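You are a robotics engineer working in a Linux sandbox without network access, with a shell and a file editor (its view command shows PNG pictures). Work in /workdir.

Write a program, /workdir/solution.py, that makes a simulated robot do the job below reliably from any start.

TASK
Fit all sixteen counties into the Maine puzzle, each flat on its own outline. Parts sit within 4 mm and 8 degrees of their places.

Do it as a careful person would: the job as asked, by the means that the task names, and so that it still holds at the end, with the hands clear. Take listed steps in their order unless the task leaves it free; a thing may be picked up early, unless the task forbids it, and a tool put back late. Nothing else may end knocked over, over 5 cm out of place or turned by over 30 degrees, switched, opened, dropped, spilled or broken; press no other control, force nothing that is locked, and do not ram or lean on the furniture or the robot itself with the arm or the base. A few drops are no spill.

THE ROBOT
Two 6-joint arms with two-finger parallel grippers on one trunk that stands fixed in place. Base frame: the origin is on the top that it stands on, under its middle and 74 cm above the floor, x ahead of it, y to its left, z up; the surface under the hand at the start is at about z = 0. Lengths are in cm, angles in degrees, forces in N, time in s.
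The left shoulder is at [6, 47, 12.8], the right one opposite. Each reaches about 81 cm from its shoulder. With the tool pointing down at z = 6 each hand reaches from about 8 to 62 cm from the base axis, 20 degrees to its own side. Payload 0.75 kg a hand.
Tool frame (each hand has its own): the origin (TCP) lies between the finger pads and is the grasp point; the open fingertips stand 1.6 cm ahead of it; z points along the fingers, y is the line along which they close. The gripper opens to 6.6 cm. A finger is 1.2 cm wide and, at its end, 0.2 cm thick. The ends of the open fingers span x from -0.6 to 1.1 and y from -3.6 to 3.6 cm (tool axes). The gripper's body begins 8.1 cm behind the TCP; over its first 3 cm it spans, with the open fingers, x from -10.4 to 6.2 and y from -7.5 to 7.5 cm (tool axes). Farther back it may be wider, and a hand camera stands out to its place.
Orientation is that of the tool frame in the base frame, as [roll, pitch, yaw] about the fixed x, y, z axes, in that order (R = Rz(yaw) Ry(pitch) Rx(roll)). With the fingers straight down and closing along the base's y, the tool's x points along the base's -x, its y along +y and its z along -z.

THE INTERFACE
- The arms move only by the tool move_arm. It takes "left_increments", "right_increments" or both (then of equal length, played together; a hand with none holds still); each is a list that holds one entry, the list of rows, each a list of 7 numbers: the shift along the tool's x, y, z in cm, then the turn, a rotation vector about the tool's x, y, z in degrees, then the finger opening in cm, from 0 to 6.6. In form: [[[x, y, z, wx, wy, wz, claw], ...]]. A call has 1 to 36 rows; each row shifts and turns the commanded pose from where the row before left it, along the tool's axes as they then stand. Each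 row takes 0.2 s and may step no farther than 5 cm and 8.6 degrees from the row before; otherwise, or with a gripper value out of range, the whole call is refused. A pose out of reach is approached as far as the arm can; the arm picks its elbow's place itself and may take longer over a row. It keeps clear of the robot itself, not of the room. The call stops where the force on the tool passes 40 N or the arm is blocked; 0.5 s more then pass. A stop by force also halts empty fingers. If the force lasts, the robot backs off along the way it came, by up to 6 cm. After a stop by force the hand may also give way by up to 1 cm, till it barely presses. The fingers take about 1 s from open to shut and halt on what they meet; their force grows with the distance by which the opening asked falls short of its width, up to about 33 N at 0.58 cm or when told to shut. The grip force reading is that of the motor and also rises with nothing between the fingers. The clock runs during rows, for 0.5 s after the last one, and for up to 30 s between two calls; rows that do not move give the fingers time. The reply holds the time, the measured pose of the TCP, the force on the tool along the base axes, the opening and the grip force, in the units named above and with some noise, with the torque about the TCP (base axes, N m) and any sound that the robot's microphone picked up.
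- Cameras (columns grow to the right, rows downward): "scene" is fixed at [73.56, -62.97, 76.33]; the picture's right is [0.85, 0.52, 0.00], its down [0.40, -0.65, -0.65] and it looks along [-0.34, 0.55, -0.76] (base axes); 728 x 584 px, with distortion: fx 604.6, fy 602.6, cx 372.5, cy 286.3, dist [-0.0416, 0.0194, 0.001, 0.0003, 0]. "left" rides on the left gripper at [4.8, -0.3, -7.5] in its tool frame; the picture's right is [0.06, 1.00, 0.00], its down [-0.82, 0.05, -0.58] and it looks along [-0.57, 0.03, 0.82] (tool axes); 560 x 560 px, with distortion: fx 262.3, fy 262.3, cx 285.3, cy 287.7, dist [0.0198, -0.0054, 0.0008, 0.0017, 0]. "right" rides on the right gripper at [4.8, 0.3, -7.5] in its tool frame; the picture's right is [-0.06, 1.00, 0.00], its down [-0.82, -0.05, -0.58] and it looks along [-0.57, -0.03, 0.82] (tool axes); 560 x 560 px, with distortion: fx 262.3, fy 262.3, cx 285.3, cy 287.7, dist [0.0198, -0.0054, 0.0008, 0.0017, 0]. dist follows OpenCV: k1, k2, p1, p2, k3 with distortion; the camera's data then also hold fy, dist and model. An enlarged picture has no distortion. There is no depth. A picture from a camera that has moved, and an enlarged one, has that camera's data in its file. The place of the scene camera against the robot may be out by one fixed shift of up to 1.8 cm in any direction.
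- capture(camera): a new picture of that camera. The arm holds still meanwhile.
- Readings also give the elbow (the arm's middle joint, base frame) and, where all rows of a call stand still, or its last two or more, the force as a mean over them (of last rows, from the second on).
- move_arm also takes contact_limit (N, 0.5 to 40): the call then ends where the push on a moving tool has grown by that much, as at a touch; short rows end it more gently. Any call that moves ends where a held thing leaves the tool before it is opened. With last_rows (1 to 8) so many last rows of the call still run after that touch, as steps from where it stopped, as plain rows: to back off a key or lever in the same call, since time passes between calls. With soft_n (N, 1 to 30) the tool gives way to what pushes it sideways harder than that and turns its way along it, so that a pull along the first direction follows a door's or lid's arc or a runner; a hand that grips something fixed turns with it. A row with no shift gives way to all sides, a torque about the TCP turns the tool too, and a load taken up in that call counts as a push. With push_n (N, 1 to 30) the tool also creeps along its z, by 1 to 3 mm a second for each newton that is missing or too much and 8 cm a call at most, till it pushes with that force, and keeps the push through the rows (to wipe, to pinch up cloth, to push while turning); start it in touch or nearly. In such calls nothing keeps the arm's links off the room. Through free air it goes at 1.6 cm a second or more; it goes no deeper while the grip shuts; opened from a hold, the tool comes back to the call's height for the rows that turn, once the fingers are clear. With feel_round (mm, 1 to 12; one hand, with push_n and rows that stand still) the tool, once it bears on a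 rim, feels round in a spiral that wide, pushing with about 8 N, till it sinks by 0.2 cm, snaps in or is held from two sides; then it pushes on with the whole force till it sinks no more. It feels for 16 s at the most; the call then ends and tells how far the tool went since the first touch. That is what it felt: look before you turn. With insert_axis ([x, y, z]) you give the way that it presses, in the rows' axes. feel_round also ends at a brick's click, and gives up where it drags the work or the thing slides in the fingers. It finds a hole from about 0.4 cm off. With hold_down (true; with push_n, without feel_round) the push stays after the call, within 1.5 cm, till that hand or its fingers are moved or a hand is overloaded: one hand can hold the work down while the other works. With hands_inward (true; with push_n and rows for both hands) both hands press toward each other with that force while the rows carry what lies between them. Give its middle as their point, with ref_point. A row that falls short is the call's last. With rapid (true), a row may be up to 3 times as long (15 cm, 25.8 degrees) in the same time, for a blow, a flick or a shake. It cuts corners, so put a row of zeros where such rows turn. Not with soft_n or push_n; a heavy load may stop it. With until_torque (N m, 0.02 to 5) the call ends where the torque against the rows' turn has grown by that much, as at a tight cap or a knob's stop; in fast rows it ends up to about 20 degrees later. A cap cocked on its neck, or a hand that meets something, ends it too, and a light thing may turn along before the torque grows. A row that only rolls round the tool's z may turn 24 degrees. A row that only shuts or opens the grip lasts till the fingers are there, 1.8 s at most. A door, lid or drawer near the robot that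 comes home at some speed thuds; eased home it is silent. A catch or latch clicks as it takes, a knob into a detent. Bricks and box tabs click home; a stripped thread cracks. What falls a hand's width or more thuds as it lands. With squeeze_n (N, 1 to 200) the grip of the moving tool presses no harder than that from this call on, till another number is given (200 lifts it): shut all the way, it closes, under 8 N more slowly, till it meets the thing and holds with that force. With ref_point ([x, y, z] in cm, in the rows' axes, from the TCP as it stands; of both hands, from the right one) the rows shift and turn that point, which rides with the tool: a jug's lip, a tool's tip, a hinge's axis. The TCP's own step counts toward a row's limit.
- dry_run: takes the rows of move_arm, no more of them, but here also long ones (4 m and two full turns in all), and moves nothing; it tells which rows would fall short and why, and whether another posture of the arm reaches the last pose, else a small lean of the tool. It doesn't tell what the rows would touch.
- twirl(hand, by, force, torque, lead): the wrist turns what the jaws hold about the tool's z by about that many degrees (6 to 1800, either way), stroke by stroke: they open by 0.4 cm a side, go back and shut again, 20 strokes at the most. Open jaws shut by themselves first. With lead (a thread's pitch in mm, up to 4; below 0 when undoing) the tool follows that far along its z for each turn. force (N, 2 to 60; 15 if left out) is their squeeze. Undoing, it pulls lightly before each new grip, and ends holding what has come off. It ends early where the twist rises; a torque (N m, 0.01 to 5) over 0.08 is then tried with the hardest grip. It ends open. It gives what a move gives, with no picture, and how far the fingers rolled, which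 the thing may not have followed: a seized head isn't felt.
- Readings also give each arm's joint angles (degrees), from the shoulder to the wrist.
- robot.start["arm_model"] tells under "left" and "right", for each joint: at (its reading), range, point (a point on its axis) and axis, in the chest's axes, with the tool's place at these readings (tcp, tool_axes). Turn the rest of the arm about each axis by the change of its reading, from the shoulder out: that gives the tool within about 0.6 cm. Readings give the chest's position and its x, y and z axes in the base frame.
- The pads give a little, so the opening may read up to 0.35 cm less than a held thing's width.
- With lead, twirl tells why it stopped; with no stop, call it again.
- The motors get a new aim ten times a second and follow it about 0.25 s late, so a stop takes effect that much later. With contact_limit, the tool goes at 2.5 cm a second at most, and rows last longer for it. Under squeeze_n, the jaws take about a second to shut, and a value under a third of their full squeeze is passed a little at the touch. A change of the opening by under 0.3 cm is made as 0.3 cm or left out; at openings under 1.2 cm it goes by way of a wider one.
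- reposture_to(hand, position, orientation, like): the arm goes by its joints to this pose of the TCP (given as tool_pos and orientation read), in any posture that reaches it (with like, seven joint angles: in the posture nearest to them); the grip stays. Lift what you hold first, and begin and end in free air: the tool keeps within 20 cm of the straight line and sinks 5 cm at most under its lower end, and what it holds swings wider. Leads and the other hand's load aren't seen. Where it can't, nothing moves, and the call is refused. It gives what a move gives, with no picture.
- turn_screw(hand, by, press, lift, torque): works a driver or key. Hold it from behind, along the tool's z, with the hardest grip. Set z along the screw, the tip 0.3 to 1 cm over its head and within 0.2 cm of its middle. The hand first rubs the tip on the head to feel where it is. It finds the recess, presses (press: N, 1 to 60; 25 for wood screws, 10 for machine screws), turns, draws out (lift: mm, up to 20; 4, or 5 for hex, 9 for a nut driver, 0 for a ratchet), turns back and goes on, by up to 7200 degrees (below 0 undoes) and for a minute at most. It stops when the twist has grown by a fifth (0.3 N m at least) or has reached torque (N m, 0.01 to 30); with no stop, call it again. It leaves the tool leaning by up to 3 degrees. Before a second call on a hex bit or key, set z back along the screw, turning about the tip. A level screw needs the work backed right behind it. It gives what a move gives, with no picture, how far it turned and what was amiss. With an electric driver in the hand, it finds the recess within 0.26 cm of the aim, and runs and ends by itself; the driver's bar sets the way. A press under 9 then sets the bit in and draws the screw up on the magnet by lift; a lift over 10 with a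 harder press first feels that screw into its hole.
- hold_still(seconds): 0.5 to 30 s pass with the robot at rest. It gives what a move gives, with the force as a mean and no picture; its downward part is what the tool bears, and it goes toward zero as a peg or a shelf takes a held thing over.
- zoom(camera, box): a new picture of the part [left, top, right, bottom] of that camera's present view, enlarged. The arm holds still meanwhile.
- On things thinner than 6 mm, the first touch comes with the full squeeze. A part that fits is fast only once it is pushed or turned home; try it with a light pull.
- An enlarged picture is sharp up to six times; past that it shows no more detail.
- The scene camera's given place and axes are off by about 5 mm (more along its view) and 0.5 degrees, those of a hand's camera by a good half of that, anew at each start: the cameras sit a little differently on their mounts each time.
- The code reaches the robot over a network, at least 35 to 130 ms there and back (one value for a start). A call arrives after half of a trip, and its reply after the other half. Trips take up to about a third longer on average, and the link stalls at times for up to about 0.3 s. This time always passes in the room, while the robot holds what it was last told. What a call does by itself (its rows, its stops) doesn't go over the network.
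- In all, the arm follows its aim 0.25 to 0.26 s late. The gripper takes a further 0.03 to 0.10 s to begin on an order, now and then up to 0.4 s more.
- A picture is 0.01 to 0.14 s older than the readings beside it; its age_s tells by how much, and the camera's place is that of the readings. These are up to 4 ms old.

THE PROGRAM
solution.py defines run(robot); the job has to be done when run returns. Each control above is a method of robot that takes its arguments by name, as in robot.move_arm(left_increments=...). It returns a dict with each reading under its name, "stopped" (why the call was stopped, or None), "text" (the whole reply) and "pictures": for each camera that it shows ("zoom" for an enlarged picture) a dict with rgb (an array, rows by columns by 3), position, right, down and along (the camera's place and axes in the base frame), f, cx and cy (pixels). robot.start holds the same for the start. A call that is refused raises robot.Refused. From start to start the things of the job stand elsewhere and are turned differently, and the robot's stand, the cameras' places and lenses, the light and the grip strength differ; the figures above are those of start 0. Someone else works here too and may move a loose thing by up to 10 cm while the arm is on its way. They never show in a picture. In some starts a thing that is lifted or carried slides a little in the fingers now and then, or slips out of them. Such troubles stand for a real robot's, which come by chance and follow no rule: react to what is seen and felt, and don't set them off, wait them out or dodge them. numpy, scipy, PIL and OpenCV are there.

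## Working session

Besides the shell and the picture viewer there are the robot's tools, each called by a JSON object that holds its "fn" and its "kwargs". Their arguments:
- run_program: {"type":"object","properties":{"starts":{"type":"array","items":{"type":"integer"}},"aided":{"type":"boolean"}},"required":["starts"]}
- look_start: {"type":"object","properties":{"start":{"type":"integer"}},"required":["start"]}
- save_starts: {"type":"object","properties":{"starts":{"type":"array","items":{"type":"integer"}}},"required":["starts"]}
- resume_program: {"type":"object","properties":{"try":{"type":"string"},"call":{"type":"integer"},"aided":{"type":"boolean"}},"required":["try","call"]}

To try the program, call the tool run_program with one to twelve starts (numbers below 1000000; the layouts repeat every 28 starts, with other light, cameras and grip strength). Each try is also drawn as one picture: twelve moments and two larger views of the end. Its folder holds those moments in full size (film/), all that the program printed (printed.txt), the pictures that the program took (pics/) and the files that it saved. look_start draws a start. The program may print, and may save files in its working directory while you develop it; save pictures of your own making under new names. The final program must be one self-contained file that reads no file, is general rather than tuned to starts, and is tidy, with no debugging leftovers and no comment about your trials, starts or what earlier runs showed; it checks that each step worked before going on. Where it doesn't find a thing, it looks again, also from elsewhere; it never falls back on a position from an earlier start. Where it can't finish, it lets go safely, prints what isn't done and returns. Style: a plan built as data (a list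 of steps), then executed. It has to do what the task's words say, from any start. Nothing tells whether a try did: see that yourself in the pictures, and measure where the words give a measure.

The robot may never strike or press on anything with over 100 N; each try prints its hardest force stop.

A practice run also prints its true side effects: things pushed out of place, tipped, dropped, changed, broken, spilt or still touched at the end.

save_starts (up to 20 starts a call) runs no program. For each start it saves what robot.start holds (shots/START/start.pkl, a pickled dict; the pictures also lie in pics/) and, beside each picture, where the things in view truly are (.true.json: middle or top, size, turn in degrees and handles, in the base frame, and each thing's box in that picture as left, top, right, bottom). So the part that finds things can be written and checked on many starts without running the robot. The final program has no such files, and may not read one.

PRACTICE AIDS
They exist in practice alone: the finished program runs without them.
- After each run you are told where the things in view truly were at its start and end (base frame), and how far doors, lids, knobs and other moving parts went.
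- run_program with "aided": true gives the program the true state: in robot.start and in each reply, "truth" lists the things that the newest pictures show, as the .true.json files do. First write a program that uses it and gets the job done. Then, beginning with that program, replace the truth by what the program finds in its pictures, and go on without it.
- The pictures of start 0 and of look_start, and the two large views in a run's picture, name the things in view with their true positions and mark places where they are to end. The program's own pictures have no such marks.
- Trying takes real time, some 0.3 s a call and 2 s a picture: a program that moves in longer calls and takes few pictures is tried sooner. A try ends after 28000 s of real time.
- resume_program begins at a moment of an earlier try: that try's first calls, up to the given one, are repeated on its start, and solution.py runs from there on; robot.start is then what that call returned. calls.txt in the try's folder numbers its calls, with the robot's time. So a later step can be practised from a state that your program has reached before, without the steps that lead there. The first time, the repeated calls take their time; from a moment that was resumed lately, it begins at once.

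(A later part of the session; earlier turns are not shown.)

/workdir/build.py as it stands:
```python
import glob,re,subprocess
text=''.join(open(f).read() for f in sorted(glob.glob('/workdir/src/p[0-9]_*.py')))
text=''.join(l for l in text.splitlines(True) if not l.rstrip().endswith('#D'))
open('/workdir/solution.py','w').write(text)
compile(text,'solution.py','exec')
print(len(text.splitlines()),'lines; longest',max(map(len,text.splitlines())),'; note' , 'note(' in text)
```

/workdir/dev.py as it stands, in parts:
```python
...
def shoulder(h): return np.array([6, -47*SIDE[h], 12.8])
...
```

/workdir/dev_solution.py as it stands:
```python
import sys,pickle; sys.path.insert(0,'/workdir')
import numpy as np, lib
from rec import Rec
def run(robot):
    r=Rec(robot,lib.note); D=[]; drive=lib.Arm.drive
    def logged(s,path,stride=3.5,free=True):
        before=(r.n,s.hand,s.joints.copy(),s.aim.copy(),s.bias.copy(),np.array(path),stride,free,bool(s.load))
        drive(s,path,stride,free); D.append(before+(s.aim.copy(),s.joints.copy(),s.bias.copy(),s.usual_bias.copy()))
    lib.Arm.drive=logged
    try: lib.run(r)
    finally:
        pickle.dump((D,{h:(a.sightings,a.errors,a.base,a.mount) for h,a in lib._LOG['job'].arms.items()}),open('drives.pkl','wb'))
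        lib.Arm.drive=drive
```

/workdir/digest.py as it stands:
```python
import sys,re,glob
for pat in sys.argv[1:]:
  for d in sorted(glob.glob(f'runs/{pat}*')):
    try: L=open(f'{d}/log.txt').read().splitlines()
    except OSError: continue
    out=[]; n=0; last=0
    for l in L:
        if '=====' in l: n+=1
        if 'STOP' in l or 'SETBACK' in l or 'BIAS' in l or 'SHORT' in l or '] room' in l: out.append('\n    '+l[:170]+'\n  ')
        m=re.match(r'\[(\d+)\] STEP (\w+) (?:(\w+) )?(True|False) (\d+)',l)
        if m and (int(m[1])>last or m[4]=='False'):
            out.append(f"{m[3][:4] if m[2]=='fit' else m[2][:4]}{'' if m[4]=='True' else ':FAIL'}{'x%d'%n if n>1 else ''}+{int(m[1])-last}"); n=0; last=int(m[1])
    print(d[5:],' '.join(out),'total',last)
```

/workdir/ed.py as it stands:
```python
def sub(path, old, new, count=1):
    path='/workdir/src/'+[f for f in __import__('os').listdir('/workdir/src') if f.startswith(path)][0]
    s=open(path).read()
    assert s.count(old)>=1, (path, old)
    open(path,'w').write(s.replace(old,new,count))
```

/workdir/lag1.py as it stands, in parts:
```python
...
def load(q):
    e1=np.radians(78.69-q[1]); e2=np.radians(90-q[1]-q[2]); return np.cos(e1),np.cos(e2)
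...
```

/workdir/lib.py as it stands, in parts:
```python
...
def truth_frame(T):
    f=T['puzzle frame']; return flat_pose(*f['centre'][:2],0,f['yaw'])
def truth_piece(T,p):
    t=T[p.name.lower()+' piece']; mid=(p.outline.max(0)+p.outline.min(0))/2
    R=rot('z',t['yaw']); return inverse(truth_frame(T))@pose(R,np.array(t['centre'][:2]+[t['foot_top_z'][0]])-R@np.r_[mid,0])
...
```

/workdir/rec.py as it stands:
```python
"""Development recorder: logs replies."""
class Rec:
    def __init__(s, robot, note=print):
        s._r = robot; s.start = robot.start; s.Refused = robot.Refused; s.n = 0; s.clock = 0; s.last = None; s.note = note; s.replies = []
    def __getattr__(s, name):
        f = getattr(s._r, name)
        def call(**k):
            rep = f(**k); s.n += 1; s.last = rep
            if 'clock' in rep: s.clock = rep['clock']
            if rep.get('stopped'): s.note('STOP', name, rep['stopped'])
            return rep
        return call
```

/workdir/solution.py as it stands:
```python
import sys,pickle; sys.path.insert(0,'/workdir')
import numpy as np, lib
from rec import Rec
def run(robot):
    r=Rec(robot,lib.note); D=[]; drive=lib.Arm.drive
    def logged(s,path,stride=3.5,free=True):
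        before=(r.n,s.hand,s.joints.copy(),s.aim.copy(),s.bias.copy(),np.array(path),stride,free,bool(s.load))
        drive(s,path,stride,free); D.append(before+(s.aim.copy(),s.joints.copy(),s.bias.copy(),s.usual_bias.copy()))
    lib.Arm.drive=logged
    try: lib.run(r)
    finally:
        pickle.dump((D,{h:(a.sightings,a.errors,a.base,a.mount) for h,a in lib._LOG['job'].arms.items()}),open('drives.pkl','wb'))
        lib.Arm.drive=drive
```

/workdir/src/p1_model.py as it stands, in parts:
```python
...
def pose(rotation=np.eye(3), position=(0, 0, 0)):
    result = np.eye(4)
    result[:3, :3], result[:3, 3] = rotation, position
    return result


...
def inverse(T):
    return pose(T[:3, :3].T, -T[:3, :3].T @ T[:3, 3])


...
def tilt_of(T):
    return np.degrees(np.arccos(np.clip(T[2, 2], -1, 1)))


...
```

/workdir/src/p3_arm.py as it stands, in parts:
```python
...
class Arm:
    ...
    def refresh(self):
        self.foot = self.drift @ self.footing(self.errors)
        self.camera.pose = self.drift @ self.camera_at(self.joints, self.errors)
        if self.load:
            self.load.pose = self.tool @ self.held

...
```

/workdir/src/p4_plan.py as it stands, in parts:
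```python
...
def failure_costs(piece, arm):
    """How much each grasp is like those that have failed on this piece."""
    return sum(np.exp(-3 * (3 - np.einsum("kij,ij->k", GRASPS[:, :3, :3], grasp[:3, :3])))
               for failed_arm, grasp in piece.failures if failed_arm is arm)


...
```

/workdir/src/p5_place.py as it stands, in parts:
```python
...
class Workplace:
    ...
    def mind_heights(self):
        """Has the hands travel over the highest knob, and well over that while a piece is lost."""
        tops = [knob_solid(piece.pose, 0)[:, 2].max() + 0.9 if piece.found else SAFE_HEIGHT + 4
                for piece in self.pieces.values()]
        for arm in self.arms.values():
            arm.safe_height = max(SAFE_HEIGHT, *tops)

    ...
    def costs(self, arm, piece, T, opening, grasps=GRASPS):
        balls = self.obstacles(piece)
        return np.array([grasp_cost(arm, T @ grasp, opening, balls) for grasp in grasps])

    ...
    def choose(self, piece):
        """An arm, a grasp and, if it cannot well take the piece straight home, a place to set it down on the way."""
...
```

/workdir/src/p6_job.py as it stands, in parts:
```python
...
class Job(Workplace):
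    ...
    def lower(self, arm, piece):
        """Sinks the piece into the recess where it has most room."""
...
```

{"fn": "run_program", "kwargs": {"starts": [1012,1020,1021]}}

```text
start 1012: the program crashed; ended at 179 s after 88 calls; force stops 0; side effects: none; picture: runs/033_start1012/film.png
truly, at the start (base frame, cm): puzzle frame middle [49.5, 7.0, 1.3], turned 90.0 degrees; aroostook piece middle [57.8, -22.0, 1.9], turned 76.0 degrees; somerset piece middle [53.4, 44.3, 1.9], turned 62.0 degrees; piscataquis piece middle [38.4, -15.4, 1.9], turned -127.0 degrees; penobscot piece middle [51.1, 27.9, 1.9], turned 114.0 degrees; washington piece middle [40.4, -26.6, 1.9], turned 125.0 degrees; oxford piece middle [42.0, 36.4, 1.9], turned 93.0 degrees; franklin piece middle [52.1, -33.0, 1.9], turned 64.0 degrees; hancock piece middle [36.3, 44.3, 1.9], turned -162.0 degrees; kennebec piece middle [62.2, -33.9, 1.9], turned -164.0 degrees; waldo piece middle [18.9, 42.1, 1.3], turned 39.0 degrees; cumberland piece middle [53.1, -10.8, 1.9], turned 92.0 degrees; york piece middle [64.6, 38.1, 1.9], turned 16.0 degrees; androscoggin piece middle [60.7, -10.4, 1.9], turned 122.0 degrees; lincoln piece middle [65.2, 26.4, 1.9], turned -165.0 degrees; sagadahoc piece middle [43.0, -34.5, 1.9], turned 99.0 degrees
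truly, at the end (base frame, cm): puzzle frame middle [49.5, 7.0, 1.3], turned 90.0 degrees; aroostook piece middle [57.8, -22.0, 1.9], turned 76.0 degrees; somerset piece middle [53.4, 44.3, 1.9], turned 62.0 degrees; piscataquis piece middle [38.4, -15.4, 1.9], turned -127.0 degrees; penobscot piece middle [51.1, 27.9, 1.9], turned 114.0 degrees; washington piece middle [40.4, -26.6, 1.9], turned 125.0 degrees; oxford piece middle [42.0, 36.4, 1.9], turned 93.0 degrees; franklin piece middle [52.1, -33.0, 1.9], turned 64.0 degrees; hancock piece middle [36.3, 44.3, 1.9], turned -162.0 degrees; kennebec piece middle [62.2, -33.9, 1.9], turned -164.0 degrees; waldo piece middle [18.9, 42.1, 1.3], turned 39.0 degrees; cumberland piece middle [53.1, -10.8, 1.9], turned 92.0 degrees; york piece middle [64.6, 38.1, 1.9], turned 16.0 degrees; androscoggin piece middle [60.7, -10.4, 1.9], turned 122.0 degrees; lincoln piece middle [65.2, 26.4, 1.9], turned -165.0 degrees; sagadahoc piece middle [43.0, -34.5, 1.9], turned 99.0 degrees
Traceback (most recent call last):
  File "solution.py", line 10, in run
    try: lib.run(r)
         ~~~~~~~^^^
  File "/workdir/src/p6_job.py", line 290, in run
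    done = carry_out(robot, job, step, arguments)
  File "/workdir/src/p6_job.py", line 278, in carry_out
    if job.free_hands() and getattr(job, step)(*arguments):
                            ~~~~~~~~~~~~~~~~~~^^^^^^^^^^^^
  File "/workdir/src/p6_job.py", line 239, in fit
    self.place(piece)
    ~~~~~~~~~~^^^^^^^
  File "/workdir/src/p6_job.py", line 195, in place
    arm, grasp, stopover = self.choose(piece)
                           ~~~~~~~~~~~^^^^^^^
  File "/workdir/src/p5_place.py", line 309, in choose
    picks = {arm: 0.4 * self.costs(arm, piece, piece.pose, TIGHT_OPENING + 0.4) + failure_costs(piece, arm)
                        ~~~~~~~~~~^^^^^^^^^^^^^^^^^^^^^^^^^^^^^^^^^^^^^^^^^^^^^
  File "/workdir/src/p5_place.py", line 283, in costs
    return np.array([grasp_cost(arm, T @ grasp, opening, balls) for grasp in grasps])
                     ~~~~~~~~~~^^^^^^^^^^^^^^^^^^^^^^^^^^^^^^^^
  File "/workdir/src/p4_plan.py", line 96, in grasp_cost
    to_own_foot = gripper_gap(arm.links(q)[2], opening, box(*arm.shoulder[:2, None], (0, 3, 6), [0]))
                                                        ~~~^^^^^^^^^^^^^^^^^^^^^^^^^^^^^^^^^^^^^^^^^
TypeError: box() takes 3 positional arguments but 4 were given

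start 1020: the program crashed; ended at 238 s after 105 calls; force stops 0; side effects: none; picture: runs/033_start1020/film.png
truly, at the start (base frame, cm): puzzle frame middle [34.5, 2.0, 1.3], turned 90.0 degrees; aroostook piece middle [42.8, -27.0, 1.9], turned 76.0 degrees; somerset piece middle [38.4, 39.3, 1.9], turned 62.0 degrees; piscataquis piece middle [29.2, -21.6, 1.9], turned 21.0 degrees; penobscot piece middle [35.7, 23.5, 1.9], turned 157.0 degrees; washington piece middle [14.3, -20.8, 1.6], turned -141.0 degrees; oxford piece middle [17.4, 27.1, 1.9], turned -111.0 degrees; franklin piece middle [30.1, -35.8, 1.9], turned 15.0 degrees; hancock piece middle [23.4, 39.2, 1.9], turned 147.0 degrees; kennebec piece middle [50.1, -38.8, 1.9], turned -95.0 degrees; waldo piece middle [25.9, 19.8, 1.9], turned -14.0 degrees; cumberland piece middle [39.5, -15.3, 1.9], turned -106.0 degrees; york piece middle [49.7, 30.3, 1.9], turned -145.0 degrees; androscoggin piece middle [36.0, -38.0, 1.9], turned -167.0 degrees; lincoln piece middle [46.5, 24.1, 1.9], turned 83.0 degrees; sagadahoc piece middle [23.7, -38.2, 1.9], turned -171.0 degrees
truly, at the end (base frame, cm): puzzle frame middle [34.5, 2.0, 1.3], turned 90.0 degrees; aroostook piece middle [42.8, -27.0, 1.9], turned 76.0 degrees; somerset piece middle [38.4, 39.3, 1.9], turned 62.0 degrees; piscataquis piece middle [29.2, -21.6, 1.9], turned 21.0 degrees; penobscot piece middle [35.7, 23.5, 1.9], turned 157.0 degrees; washington piece middle [14.3, -20.8, 1.6], turned -141.0 degrees; oxford piece middle [17.4, 27.1, 1.9], turned -111.0 degrees; franklin piece middle [30.1, -35.8, 1.9], turned 15.0 degrees; hancock piece middle [23.4, 39.2, 1.9], turned 147.0 degrees; kennebec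 piece middle [50.1, -38.8, 1.9], turned -95.0 degrees; waldo piece middle [25.9, 19.8, 1.9], turned -14.0 degrees; cumberland piece middle [39.5, -15.3, 1.9], turned -106.0 degrees; york piece middle [49.7, 30.3, 1.9], turned -145.0 degrees; androscoggin piece middle [36.0, -38.0, 1.9], turned -167.0 degrees; lincoln piece middle [46.5, 24.1, 1.9], turned 83.0 degrees; sagadahoc piece middle [23.7, -38.2, 1.9], turned -171.0 degrees
Traceback (most recent call last):
  File "solution.py", line 10, in run
    try: lib.run(r)
         ~~~~~~~^^^
  File "/workdir/src/p6_job.py", line 290, in run
    done = carry_out(robot, job, step, arguments)
  File "/workdir/src/p6_job.py", line 278, in carry_out
    if job.free_hands() and getattr(job, step)(*arguments):
                            ~~~~~~~~~~~~~~~~~~^^^^^^^^^^^^
  File "/workdir/src/p6_job.py", line 239, in fit
    self.place(piece)
    ~~~~~~~~~~^^^^^^^
  File "/workdir/src/p6_job.py", line 195, in place
    arm, grasp, stopover = self.choose(piece)
                           ~~~~~~~~~~~^^^^^^^
  File "/workdir/src/p5_place.py", line 309, in choose
    picks = {arm: 0.4 * self.costs(arm, piece, piece.pose, TIGHT_OPENING + 0.4) + failure_costs(piece, arm)
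                        ~~~~~~~~~~^^^^^^^^^^^^^^^^^^^^^^^^^^^^^^^^^^^^^^^^^^^^^
  File "/workdir/src/p5_place.py", line 283, in costs
    return np.array([grasp_cost(arm, T @ grasp, opening, balls) for grasp in grasps])
                     ~~~~~~~~~~^^^^^^^^^^^^^^^^^^^^^^^^^^^^^^^^
  File "/workdir/src/p4_plan.py", line 96, in grasp_cost
    to_own_foot = gripper_gap(arm.links(q)[2], opening, box(*arm.shoulder[:2, None], (0, 3, 6), [0]))
                                                        ~~~^^^^^^^^^^^^^^^^^^^^^^^^^^^^^^^^^^^^^^^^^
TypeError: box() takes 3 positional arguments but 4 were given

start 1021: the program crashed; ended at 176 s after 85 calls; force stops 0; side effects: none; picture: runs/033_start1021/film.png
truly, at the start (base frame, cm): puzzle frame middle [49.5, 7.0, 1.3], turned 90.0 degrees; aroostook piece middle [57.8, -22.0, 1.9], turned 76.0 degrees; somerset piece middle [48.3, 47.7, 1.9], turned -4.0 degrees; piscataquis piece middle [29.9, -24.4, 1.6], turned -169.0 degrees; penobscot piece middle [51.1, 27.9, 1.9], turned 114.0 degrees; washington piece middle [41.4, -22.6, 1.9], turned -145.0 degrees; oxford piece middle [42.0, 36.4, 1.9], turned 93.0 degrees; franklin piece middle [51.2, -34.2, 1.9], turned 123.0 degrees; hancock piece middle [19.7, 39.3, 1.3], turned 170.0 degrees; kennebec piece middle [60.7, -33.4, 1.9], turned 163.0 degrees; waldo piece middle [30.9, 29.5, 1.6], turned 133.0 degrees; cumberland piece middle [53.1, -10.8, 1.9], turned 92.0 degrees; york piece middle [63.7, 40.3, 1.9], turned -143.0 degrees; androscoggin piece middle [60.7, -10.4, 1.9], turned 122.0 degrees; lincoln piece middle [63.9, 27.6, 1.9], turned -147.0 degrees; sagadahoc piece middle [35.3, -35.9, 1.9], turned 126.0 degrees
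truly, at the end (base frame, cm): puzzle frame middle [49.5, 7.0, 1.3], turned 90.0 degrees; aroostook piece middle [57.8, -22.0, 1.9], turned 76.0 degrees; somerset piece middle [48.3, 47.7, 1.9], turned -4.0 degrees; piscataquis piece middle [29.9, -24.4, 1.6], turned -169.0 degrees; penobscot piece middle [51.1, 27.9, 1.9], turned 114.0 degrees; washington piece middle [41.4, -22.6, 1.9], turned -145.0 degrees; oxford piece middle [42.0, 36.4, 1.9], turned 93.0 degrees; franklin piece middle [51.2, -34.2, 1.9], turned 123.0 degrees; hancock piece middle [19.7, 39.3, 1.3], turned 170.0 degrees; kennebec piece middle [60.7, -33.4, 1.9], turned 163.0 degrees; waldo piece middle [30.9, 29.5, 1.6], turned 133.0 degrees; cumberland piece middle [53.1, -10.8, 1.9], turned 92.0 degrees; york piece middle [63.7, 40.3, 1.9], turned -143.0 degrees; androscoggin piece middle [60.7, -10.4, 1.9], turned 122.0 degrees; lincoln piece middle [63.9, 27.6, 1.9], turned -147.0 degrees; sagadahoc piece middle [35.3, -35.9, 1.9], turned 126.0 degrees
Traceback (most recent call last):
  File "solution.py", line 10, in run
    try: lib.run(r)
         ~~~~~~~^^^
  File "/workdir/src/p6_job.py", line 290, in run
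    done = carry_out(robot, job, step, arguments)
  File "/workdir/src/p6_job.py", line 278, in carry_out
    if job.free_hands() and getattr(job, step)(*arguments):
                            ~~~~~~~~~~~~~~~~~~^^^^^^^^^^^^
  File "/workdir/src/p6_job.py", line 239, in fit
    self.place(piece)
    ~~~~~~~~~~^^^^^^^
  File "/workdir/src/p6_job.py", line 195, in place
    arm, grasp, stopover = self.choose(piece)
                           ~~~~~~~~~~~^^^^^^^
  File "/workdir/src/p5_place.py", line 309, in choose
    picks = {arm: 0.4 * self.costs(arm, piece, piece.pose, TIGHT_OPENING + 0.4) + failure_costs(piece, arm)
                        ~~~~~~~~~~^^^^^^^^^^^^^^^^^^^^^^^^^^^^^^^^^^^^^^^^^^^^^
  File "/workdir/src/p5_place.py", line 283, in costs
    return np.array([grasp_cost(arm, T @ grasp, opening, balls) for grasp in grasps])
                     ~~~~~~~~~~^^^^^^^^^^^^^^^^^^^^^^^^^^^^^^^^
  File "/workdir/src/p4_plan.py", line 96, in grasp_cost
    to_own_foot = gripper_gap(arm.links(q)[2], opening, box(*arm.shoulder[:2, None], (0, 3, 6), [0]))
                                                        ~~~^^^^^^^^^^^^^^^^^^^^^^^^^^^^^^^^^^^^^^^^^
TypeError: box() takes 3 positional arguments but 4 were given
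```

```bash
cd /workdir && PYTHONPATH=. python - <<'E'
from ed import sub
sub('p4','''box(*arm.shoulder[:2, None], (0, 3, 6), [0]))''','''np.array([[*arm.shoulder[:2], z, 0] for z in (0, 3, 6)]))''')
E
python build.py; cp solution.py /tmp/s.py; cp dev_solution.py solution.py; python -m pyflakes /tmp/s.py 2>&1 | head; python -m pylint --version 2>&1 | head -1
cat > t70.py <<'E'
# offline smoke test of choose on all layouts with true poses
from lib import *
import types,sys
for s in map(int,sys.argv[1:]):
    st=pickle.load(open(f'shots/{s}/start.pkl','rb')); T={t['name']:t for t in json.load(open(glob.glob(f'shots/{s}/pics/*scene.true.json')[0]))['things']} if 0 else None
    raw=json.load(open(glob.glob(f'shots/{s}/pics/*scene*.true.json')[0])); 
    if isinstance(raw,dict) and 'things' in raw: raw=raw['things']
    T={t['name']:t for t in raw} if isinstance(raw,list) else raw
    job=Job(types.SimpleNamespace(start=st)); F=truth_frame(T); job.scene.pose=inverse(F)@job.scene.pose
    for a in job.arms.values(): a.base=inverse(F); a.refresh()
    for p in job.pieces.values():
        if p.name.lower()+' piece' in T: p.pose=truth_piece(T,p); p.found=True
    out=[]; t=time.time(); job.mind_heights()
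    for p in job.pieces.values():
        if not p.found: continue
        try:
            arm,g,pl=job.choose(p); c=job.costs(arm,p,p.pose,TIGHT_OPENING+.4,[g])[0]
            d=np.linalg.norm((p.pose[:3,3]-arm.root)[:2])
            if c>6 or d<20 or pl is not None: out.append(f"{p.name[:4]}:{arm.hand[0]} c{c:.1f} d{d:.0f} lean{tilt_of(g@pose(POINTING_DOWN)):.0f}{'*' if pl is not None else ''}")
            p.failures.append((arm,g)); failure_costs(p,arm)
        except Setback as e: out.append(str(e))
        p.pose=p.goal.copy()
    print(s,round(time.time()-t),out)
E
python t70.py 4 8 10 13 18 25 26
```

```text
1631 lines; longest 120 ; note False
python3.13: No module named pyflakes
python3.13: No module named pylint
4 16 ['York:l c1.0 d59 lean10*', 'Saga:r c0.3 d39 lean0*', 'Wash:r c0.3 d40 lean0*', 'Wald:l c0.9 d14 lean28*', 'Kenn:r c0.8 d58 lean10*']
8 24 ['Wash:r c0.8 d17 lean28', 'Hanc:l c0.3 d17 lean10']
10 22 ['York:l c0.6 d56 lean10*', 'Oxfo:l c0.3 d34 lean0*', 'Wash:r c1.3 d17 lean35']
13 15 ['York:l c0.9 d58 lean10*', 'Saga:r c0.3 d31 lean0*', 'Wash:r c0.3 d43 lean0*', 'Hanc:l c5.0 d15 lean42']
18 22 ['York:l c0.9 d58 lean10*', 'Saga:r c0.3 d39 lean0*', 'Wash:r c0.3 d36 lean0*', 'Wald:l c0.8 d16 lean28', 'Kenn:r c1.0 d61 lean20*']
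25 20 ['York:l c0.9 d59 lean20*', 'Oxfo:l c0.3 d34 lean0*', 'Wash:r c0.3 d39 lean0*', 'Wald:l c0.3 d16 lean10*', 'Kenn:r c0.9 d60 lean20*']
26 16 ['Wald:l c1.2 d15 lean28']
```

{"fn": "run_program", "kwargs": {"starts": [1012,1020,1021]}}

```text
start 1012: the program ran to its end; ended at 1159 s after 803 calls; force stops 0; side effects: none; picture: runs/034_start1012/film.png
truly, at the start (base frame, cm): puzzle frame middle [49.5, 7.0, 1.3], turned 90.0 degrees; aroostook piece middle [57.8, -22.0, 1.9], turned 76.0 degrees; somerset piece middle [53.4, 44.3, 1.9], turned 62.0 degrees; piscataquis piece middle [38.4, -15.4, 1.9], turned -127.0 degrees; penobscot piece middle [51.1, 27.9, 1.9], turned 114.0 degrees; washington piece middle [40.4, -26.6, 1.9], turned 125.0 degrees; oxford piece middle [42.0, 36.4, 1.9], turned 93.0 degrees; franklin piece middle [52.1, -33.0, 1.9], turned 64.0 degrees; hancock piece middle [36.3, 44.3, 1.9], turned -162.0 degrees; kennebec piece middle [62.2, -33.9, 1.9], turned -164.0 degrees; waldo piece middle [18.9, 42.1, 1.3], turned 39.0 degrees; cumberland piece middle [53.1, -10.8, 1.9], turned 92.0 degrees; york piece middle [64.6, 38.1, 1.9], turned 16.0 degrees; androscoggin piece middle [60.7, -10.4, 1.9], turned 122.0 degrees; lincoln piece middle [65.2, 26.4, 1.9], turned -165.0 degrees; sagadahoc piece middle [43.0, -34.5, 1.9], turned 99.0 degrees
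truly, at the end (base frame, cm): puzzle frame middle [49.5, 7.1, 1.3], turned 90.0 degrees; aroostook piece middle [40.9, 7.5, 2.6], turned 90.0 degrees; somerset piece middle [46.8, 2.4, 2.6], turned 90.0 degrees; piscataquis piece middle [45.6, 5.8, 2.6], turned 90.0 degrees; penobscot piece middle [47.6, 9.3, 2.6], turned 91.0 degrees; washington piece middle [50.9, 14.5, 2.6], turned 90.0 degrees; oxford piece middle [54.5, -2.0, 2.6], turned 90.0 degrees; franklin piece middle [50.9, 0.1, 2.6], turned 90.0 degrees; hancock piece middle [53.1, 10.9, 2.6], turned 90.0 degrees; kennebec piece middle [55.4, 3.6, 2.6], turned 90.0 degrees; waldo piece middle [54.5, 7.1, 2.6], turned 90.0 degrees; cumberland piece middle [60.2, 0.2, 2.6], turned 90.0 degrees; york piece middle [62.3, -1.4, 2.6], turned 90.0 degrees; androscoggin piece middle [56.8, 0.9, 2.6], turned 90.0 degrees; lincoln piece middle [58.5, 5.7, 2.6], turned 90.0 degrees; sagadahoc piece middle [59.5, 3.3, 2.6], turned 91.0 degrees
All sixteen counties are in place.

start 1020: the program ran to its end; ended at 939 s after 692 calls; force stops 0; side effects: none; picture: runs/034_start1020/film.png
truly, at the start (base frame, cm): puzzle frame middle [34.5, 2.0, 1.3], turned 90.0 degrees; aroostook piece middle [42.8, -27.0, 1.9], turned 76.0 degrees; somerset piece middle [38.4, 39.3, 1.9], turned 62.0 degrees; piscataquis piece middle [29.2, -21.6, 1.9], turned 21.0 degrees; penobscot piece middle [35.7, 23.5, 1.9], turned 157.0 degrees; washington piece middle [14.3, -20.8, 1.6], turned -141.0 degrees; oxford piece middle [17.4, 27.1, 1.9], turned -111.0 degrees; franklin piece middle [30.1, -35.8, 1.9], turned 15.0 degrees; hancock piece middle [23.4, 39.2, 1.9], turned 147.0 degrees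; kennebec piece middle [50.1, -38.8, 1.9], turned -95.0 degrees; waldo piece middle [25.9, 19.8, 1.9], turned -14.0 degrees; cumberland piece middle [39.5, -15.3, 1.9], turned -106.0 degrees; york piece middle [49.7, 30.3, 1.9], turned -145.0 degrees; androscoggin piece middle [36.0, -38.0, 1.9], turned -167.0 degrees; lincoln piece middle [46.5, 24.1, 1.9], turned 83.0 degrees; sagadahoc piece middle [23.7, -38.2, 1.9], turned -171.0 degrees
truly, at the end (base frame, cm): puzzle frame middle [34.5, 2.0, 1.3], turned 90.0 degrees; aroostook piece middle [25.9, 2.5, 2.6], turned 90.0 degrees; somerset piece middle [31.8, -2.7, 2.6], turned 91.0 degrees; piscataquis piece middle [30.6, 0.8, 2.6], turned 90.0 degrees; penobscot piece middle [32.5, 4.3, 2.6], turned 91.0 degrees; washington piece middle [35.8, 9.5, 2.6], turned 90.0 degrees; oxford piece middle [39.5, -7.0, 2.6], turned 90.0 degrees; franklin piece middle [35.9, -5.1, 2.6], turned 91.0 degrees; hancock piece middle [38.0, 5.8, 2.6], turned 90.0 degrees; kennebec piece middle [40.5, -1.4, 2.6], turned 90.0 degrees; waldo piece middle [39.3, 2.2, 2.6], turned 90.0 degrees; cumberland piece middle [45.1, -4.8, 2.6], turned 90.0 degrees; york piece middle [47.3, -6.5, 2.6], turned 90.0 degrees; androscoggin piece middle [41.7, -4.3, 2.6], turned 91.0 degrees; lincoln piece middle [43.3, 0.8, 2.6], turned 90.0 degrees; sagadahoc piece middle [44.5, -1.8, 2.6], turned 90.0 degrees
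All sixteen counties are in place.

start 1021: the program ran to its end; ended at 1015 s after 769 calls; force stops 0; side effects: none; picture: runs/034_start1021/film.png
truly, at the start (base frame, cm): puzzle frame middle [49.5, 7.0, 1.3], turned 90.0 degrees; aroostook piece middle [57.8, -22.0, 1.9], turned 76.0 degrees; somerset piece middle [48.3, 47.7, 1.9], turned -4.0 degrees; piscataquis piece middle [29.9, -24.4, 1.6], turned -169.0 degrees; penobscot piece middle [51.1, 27.9, 1.9], turned 114.0 degrees; washington piece middle [41.4, -22.6, 1.9], turned -145.0 degrees; oxford piece middle [42.0, 36.4, 1.9], turned 93.0 degrees; franklin piece middle [51.2, -34.2, 1.9], turned 123.0 degrees; hancock piece middle [19.7, 39.3, 1.3], turned 170.0 degrees; kennebec piece middle [60.7, -33.4, 1.9], turned 163.0 degrees; waldo piece middle [30.9, 29.5, 1.6], turned 133.0 degrees; cumberland piece middle [53.1, -10.8, 1.9], turned 92.0 degrees; york piece middle [63.7, 40.3, 1.9], turned -143.0 degrees; androscoggin piece middle [60.7, -10.4, 1.9], turned 122.0 degrees; lincoln piece middle [63.9, 27.6, 1.9], turned -147.0 degrees; sagadahoc piece middle [35.3, -35.9, 1.9], turned 126.0 degrees
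truly, at the end (base frame, cm): puzzle frame middle [49.6, 7.1, 1.3], turned 90.0 degrees; aroostook piece middle [41.0, 7.5, 2.6], turned 90.0 degrees; somerset piece middle [46.9, 2.3, 2.6], turned 90.0 degrees; piscataquis piece middle [45.7, 5.8, 2.6], turned 90.0 degrees; penobscot piece middle [47.6, 9.3, 2.6], turned 90.0 degrees; washington piece middle [50.9, 14.6, 2.6], turned 90.0 degrees; oxford piece middle [54.5, -2.0, 2.6], turned 90.0 degrees; franklin piece middle [51.0, 0.1, 2.6], turned 90.0 degrees; hancock piece middle [53.1, 10.9, 2.6], turned 90.0 degrees; kennebec piece middle [55.4, 3.6, 2.6], turned 90.0 degrees; waldo piece middle [54.4, 7.2, 2.6], turned 90.0 degrees; cumberland piece middle [60.1, 0.2, 2.6], turned 91.0 degrees; york piece middle [62.3, -1.4, 2.6], turned 90.0 degrees; androscoggin piece middle [56.8, 0.8, 2.6], turned 90.0 degrees; lincoln piece middle [58.5, 5.7, 2.6], turned 89.0 degrees; sagadahoc piece middle [59.5, 3.1, 2.6], turned 90.0 degrees
All sixteen counties are in place.
```

```bash
cd /workdir; python digest.py 034; rm -rf src_v7; cp -r src src_v7
```

```text
034_start1012 park+2 find+6 bala+2 cali+26 bala+3 cali+26 surv+23 Yorkx2+54 Oxfo+32 Cumb+30 Sagax2+43 Linc+30 Knoxx2+60 Andrx2+57 revi+9 Aroo+32 Washx2+55 Hanc+30 Peno+31 Pisc+30 Some+38 revi+15 Waldx2+47 Kennx2+47 Fran+38 revi+18 revi+17 park+2 total 803
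034_start1020 park+2 find+6 bala+2 cali+26 bala+3 cali+26 surv+40 York+26 Oxfo+28 Cumb+41 Saga+27 Linc+25 Knox+30 Andr+33 revi+9 Aroo+30 Wash+27 Hanc+34 Peno+35 Pisc+38 Some+37 revi+15 Wald+40 Kenn+40 Fran+35 revi+18 revi+17 park+2 total 692
034_start1021 park+2 find+6 bala+2 cali+26 bala+3 cali+26 surv+20 Yorkx2+45 Oxfo+29 Cumb+34 Sagax2+51 Linc+35 
    [279] room 0.028 {'Lincoln': np.float64(0.096)} 
   Knoxx2+55 Andr+26 revi+9 Aroo+31 Washx2+41 Hanc+37 Peno+38 Pisc+42 Some+42 revi+15 Wald+48 Kenn+31 Fran+38 revi+18 revi+17 park+2 total 769
```

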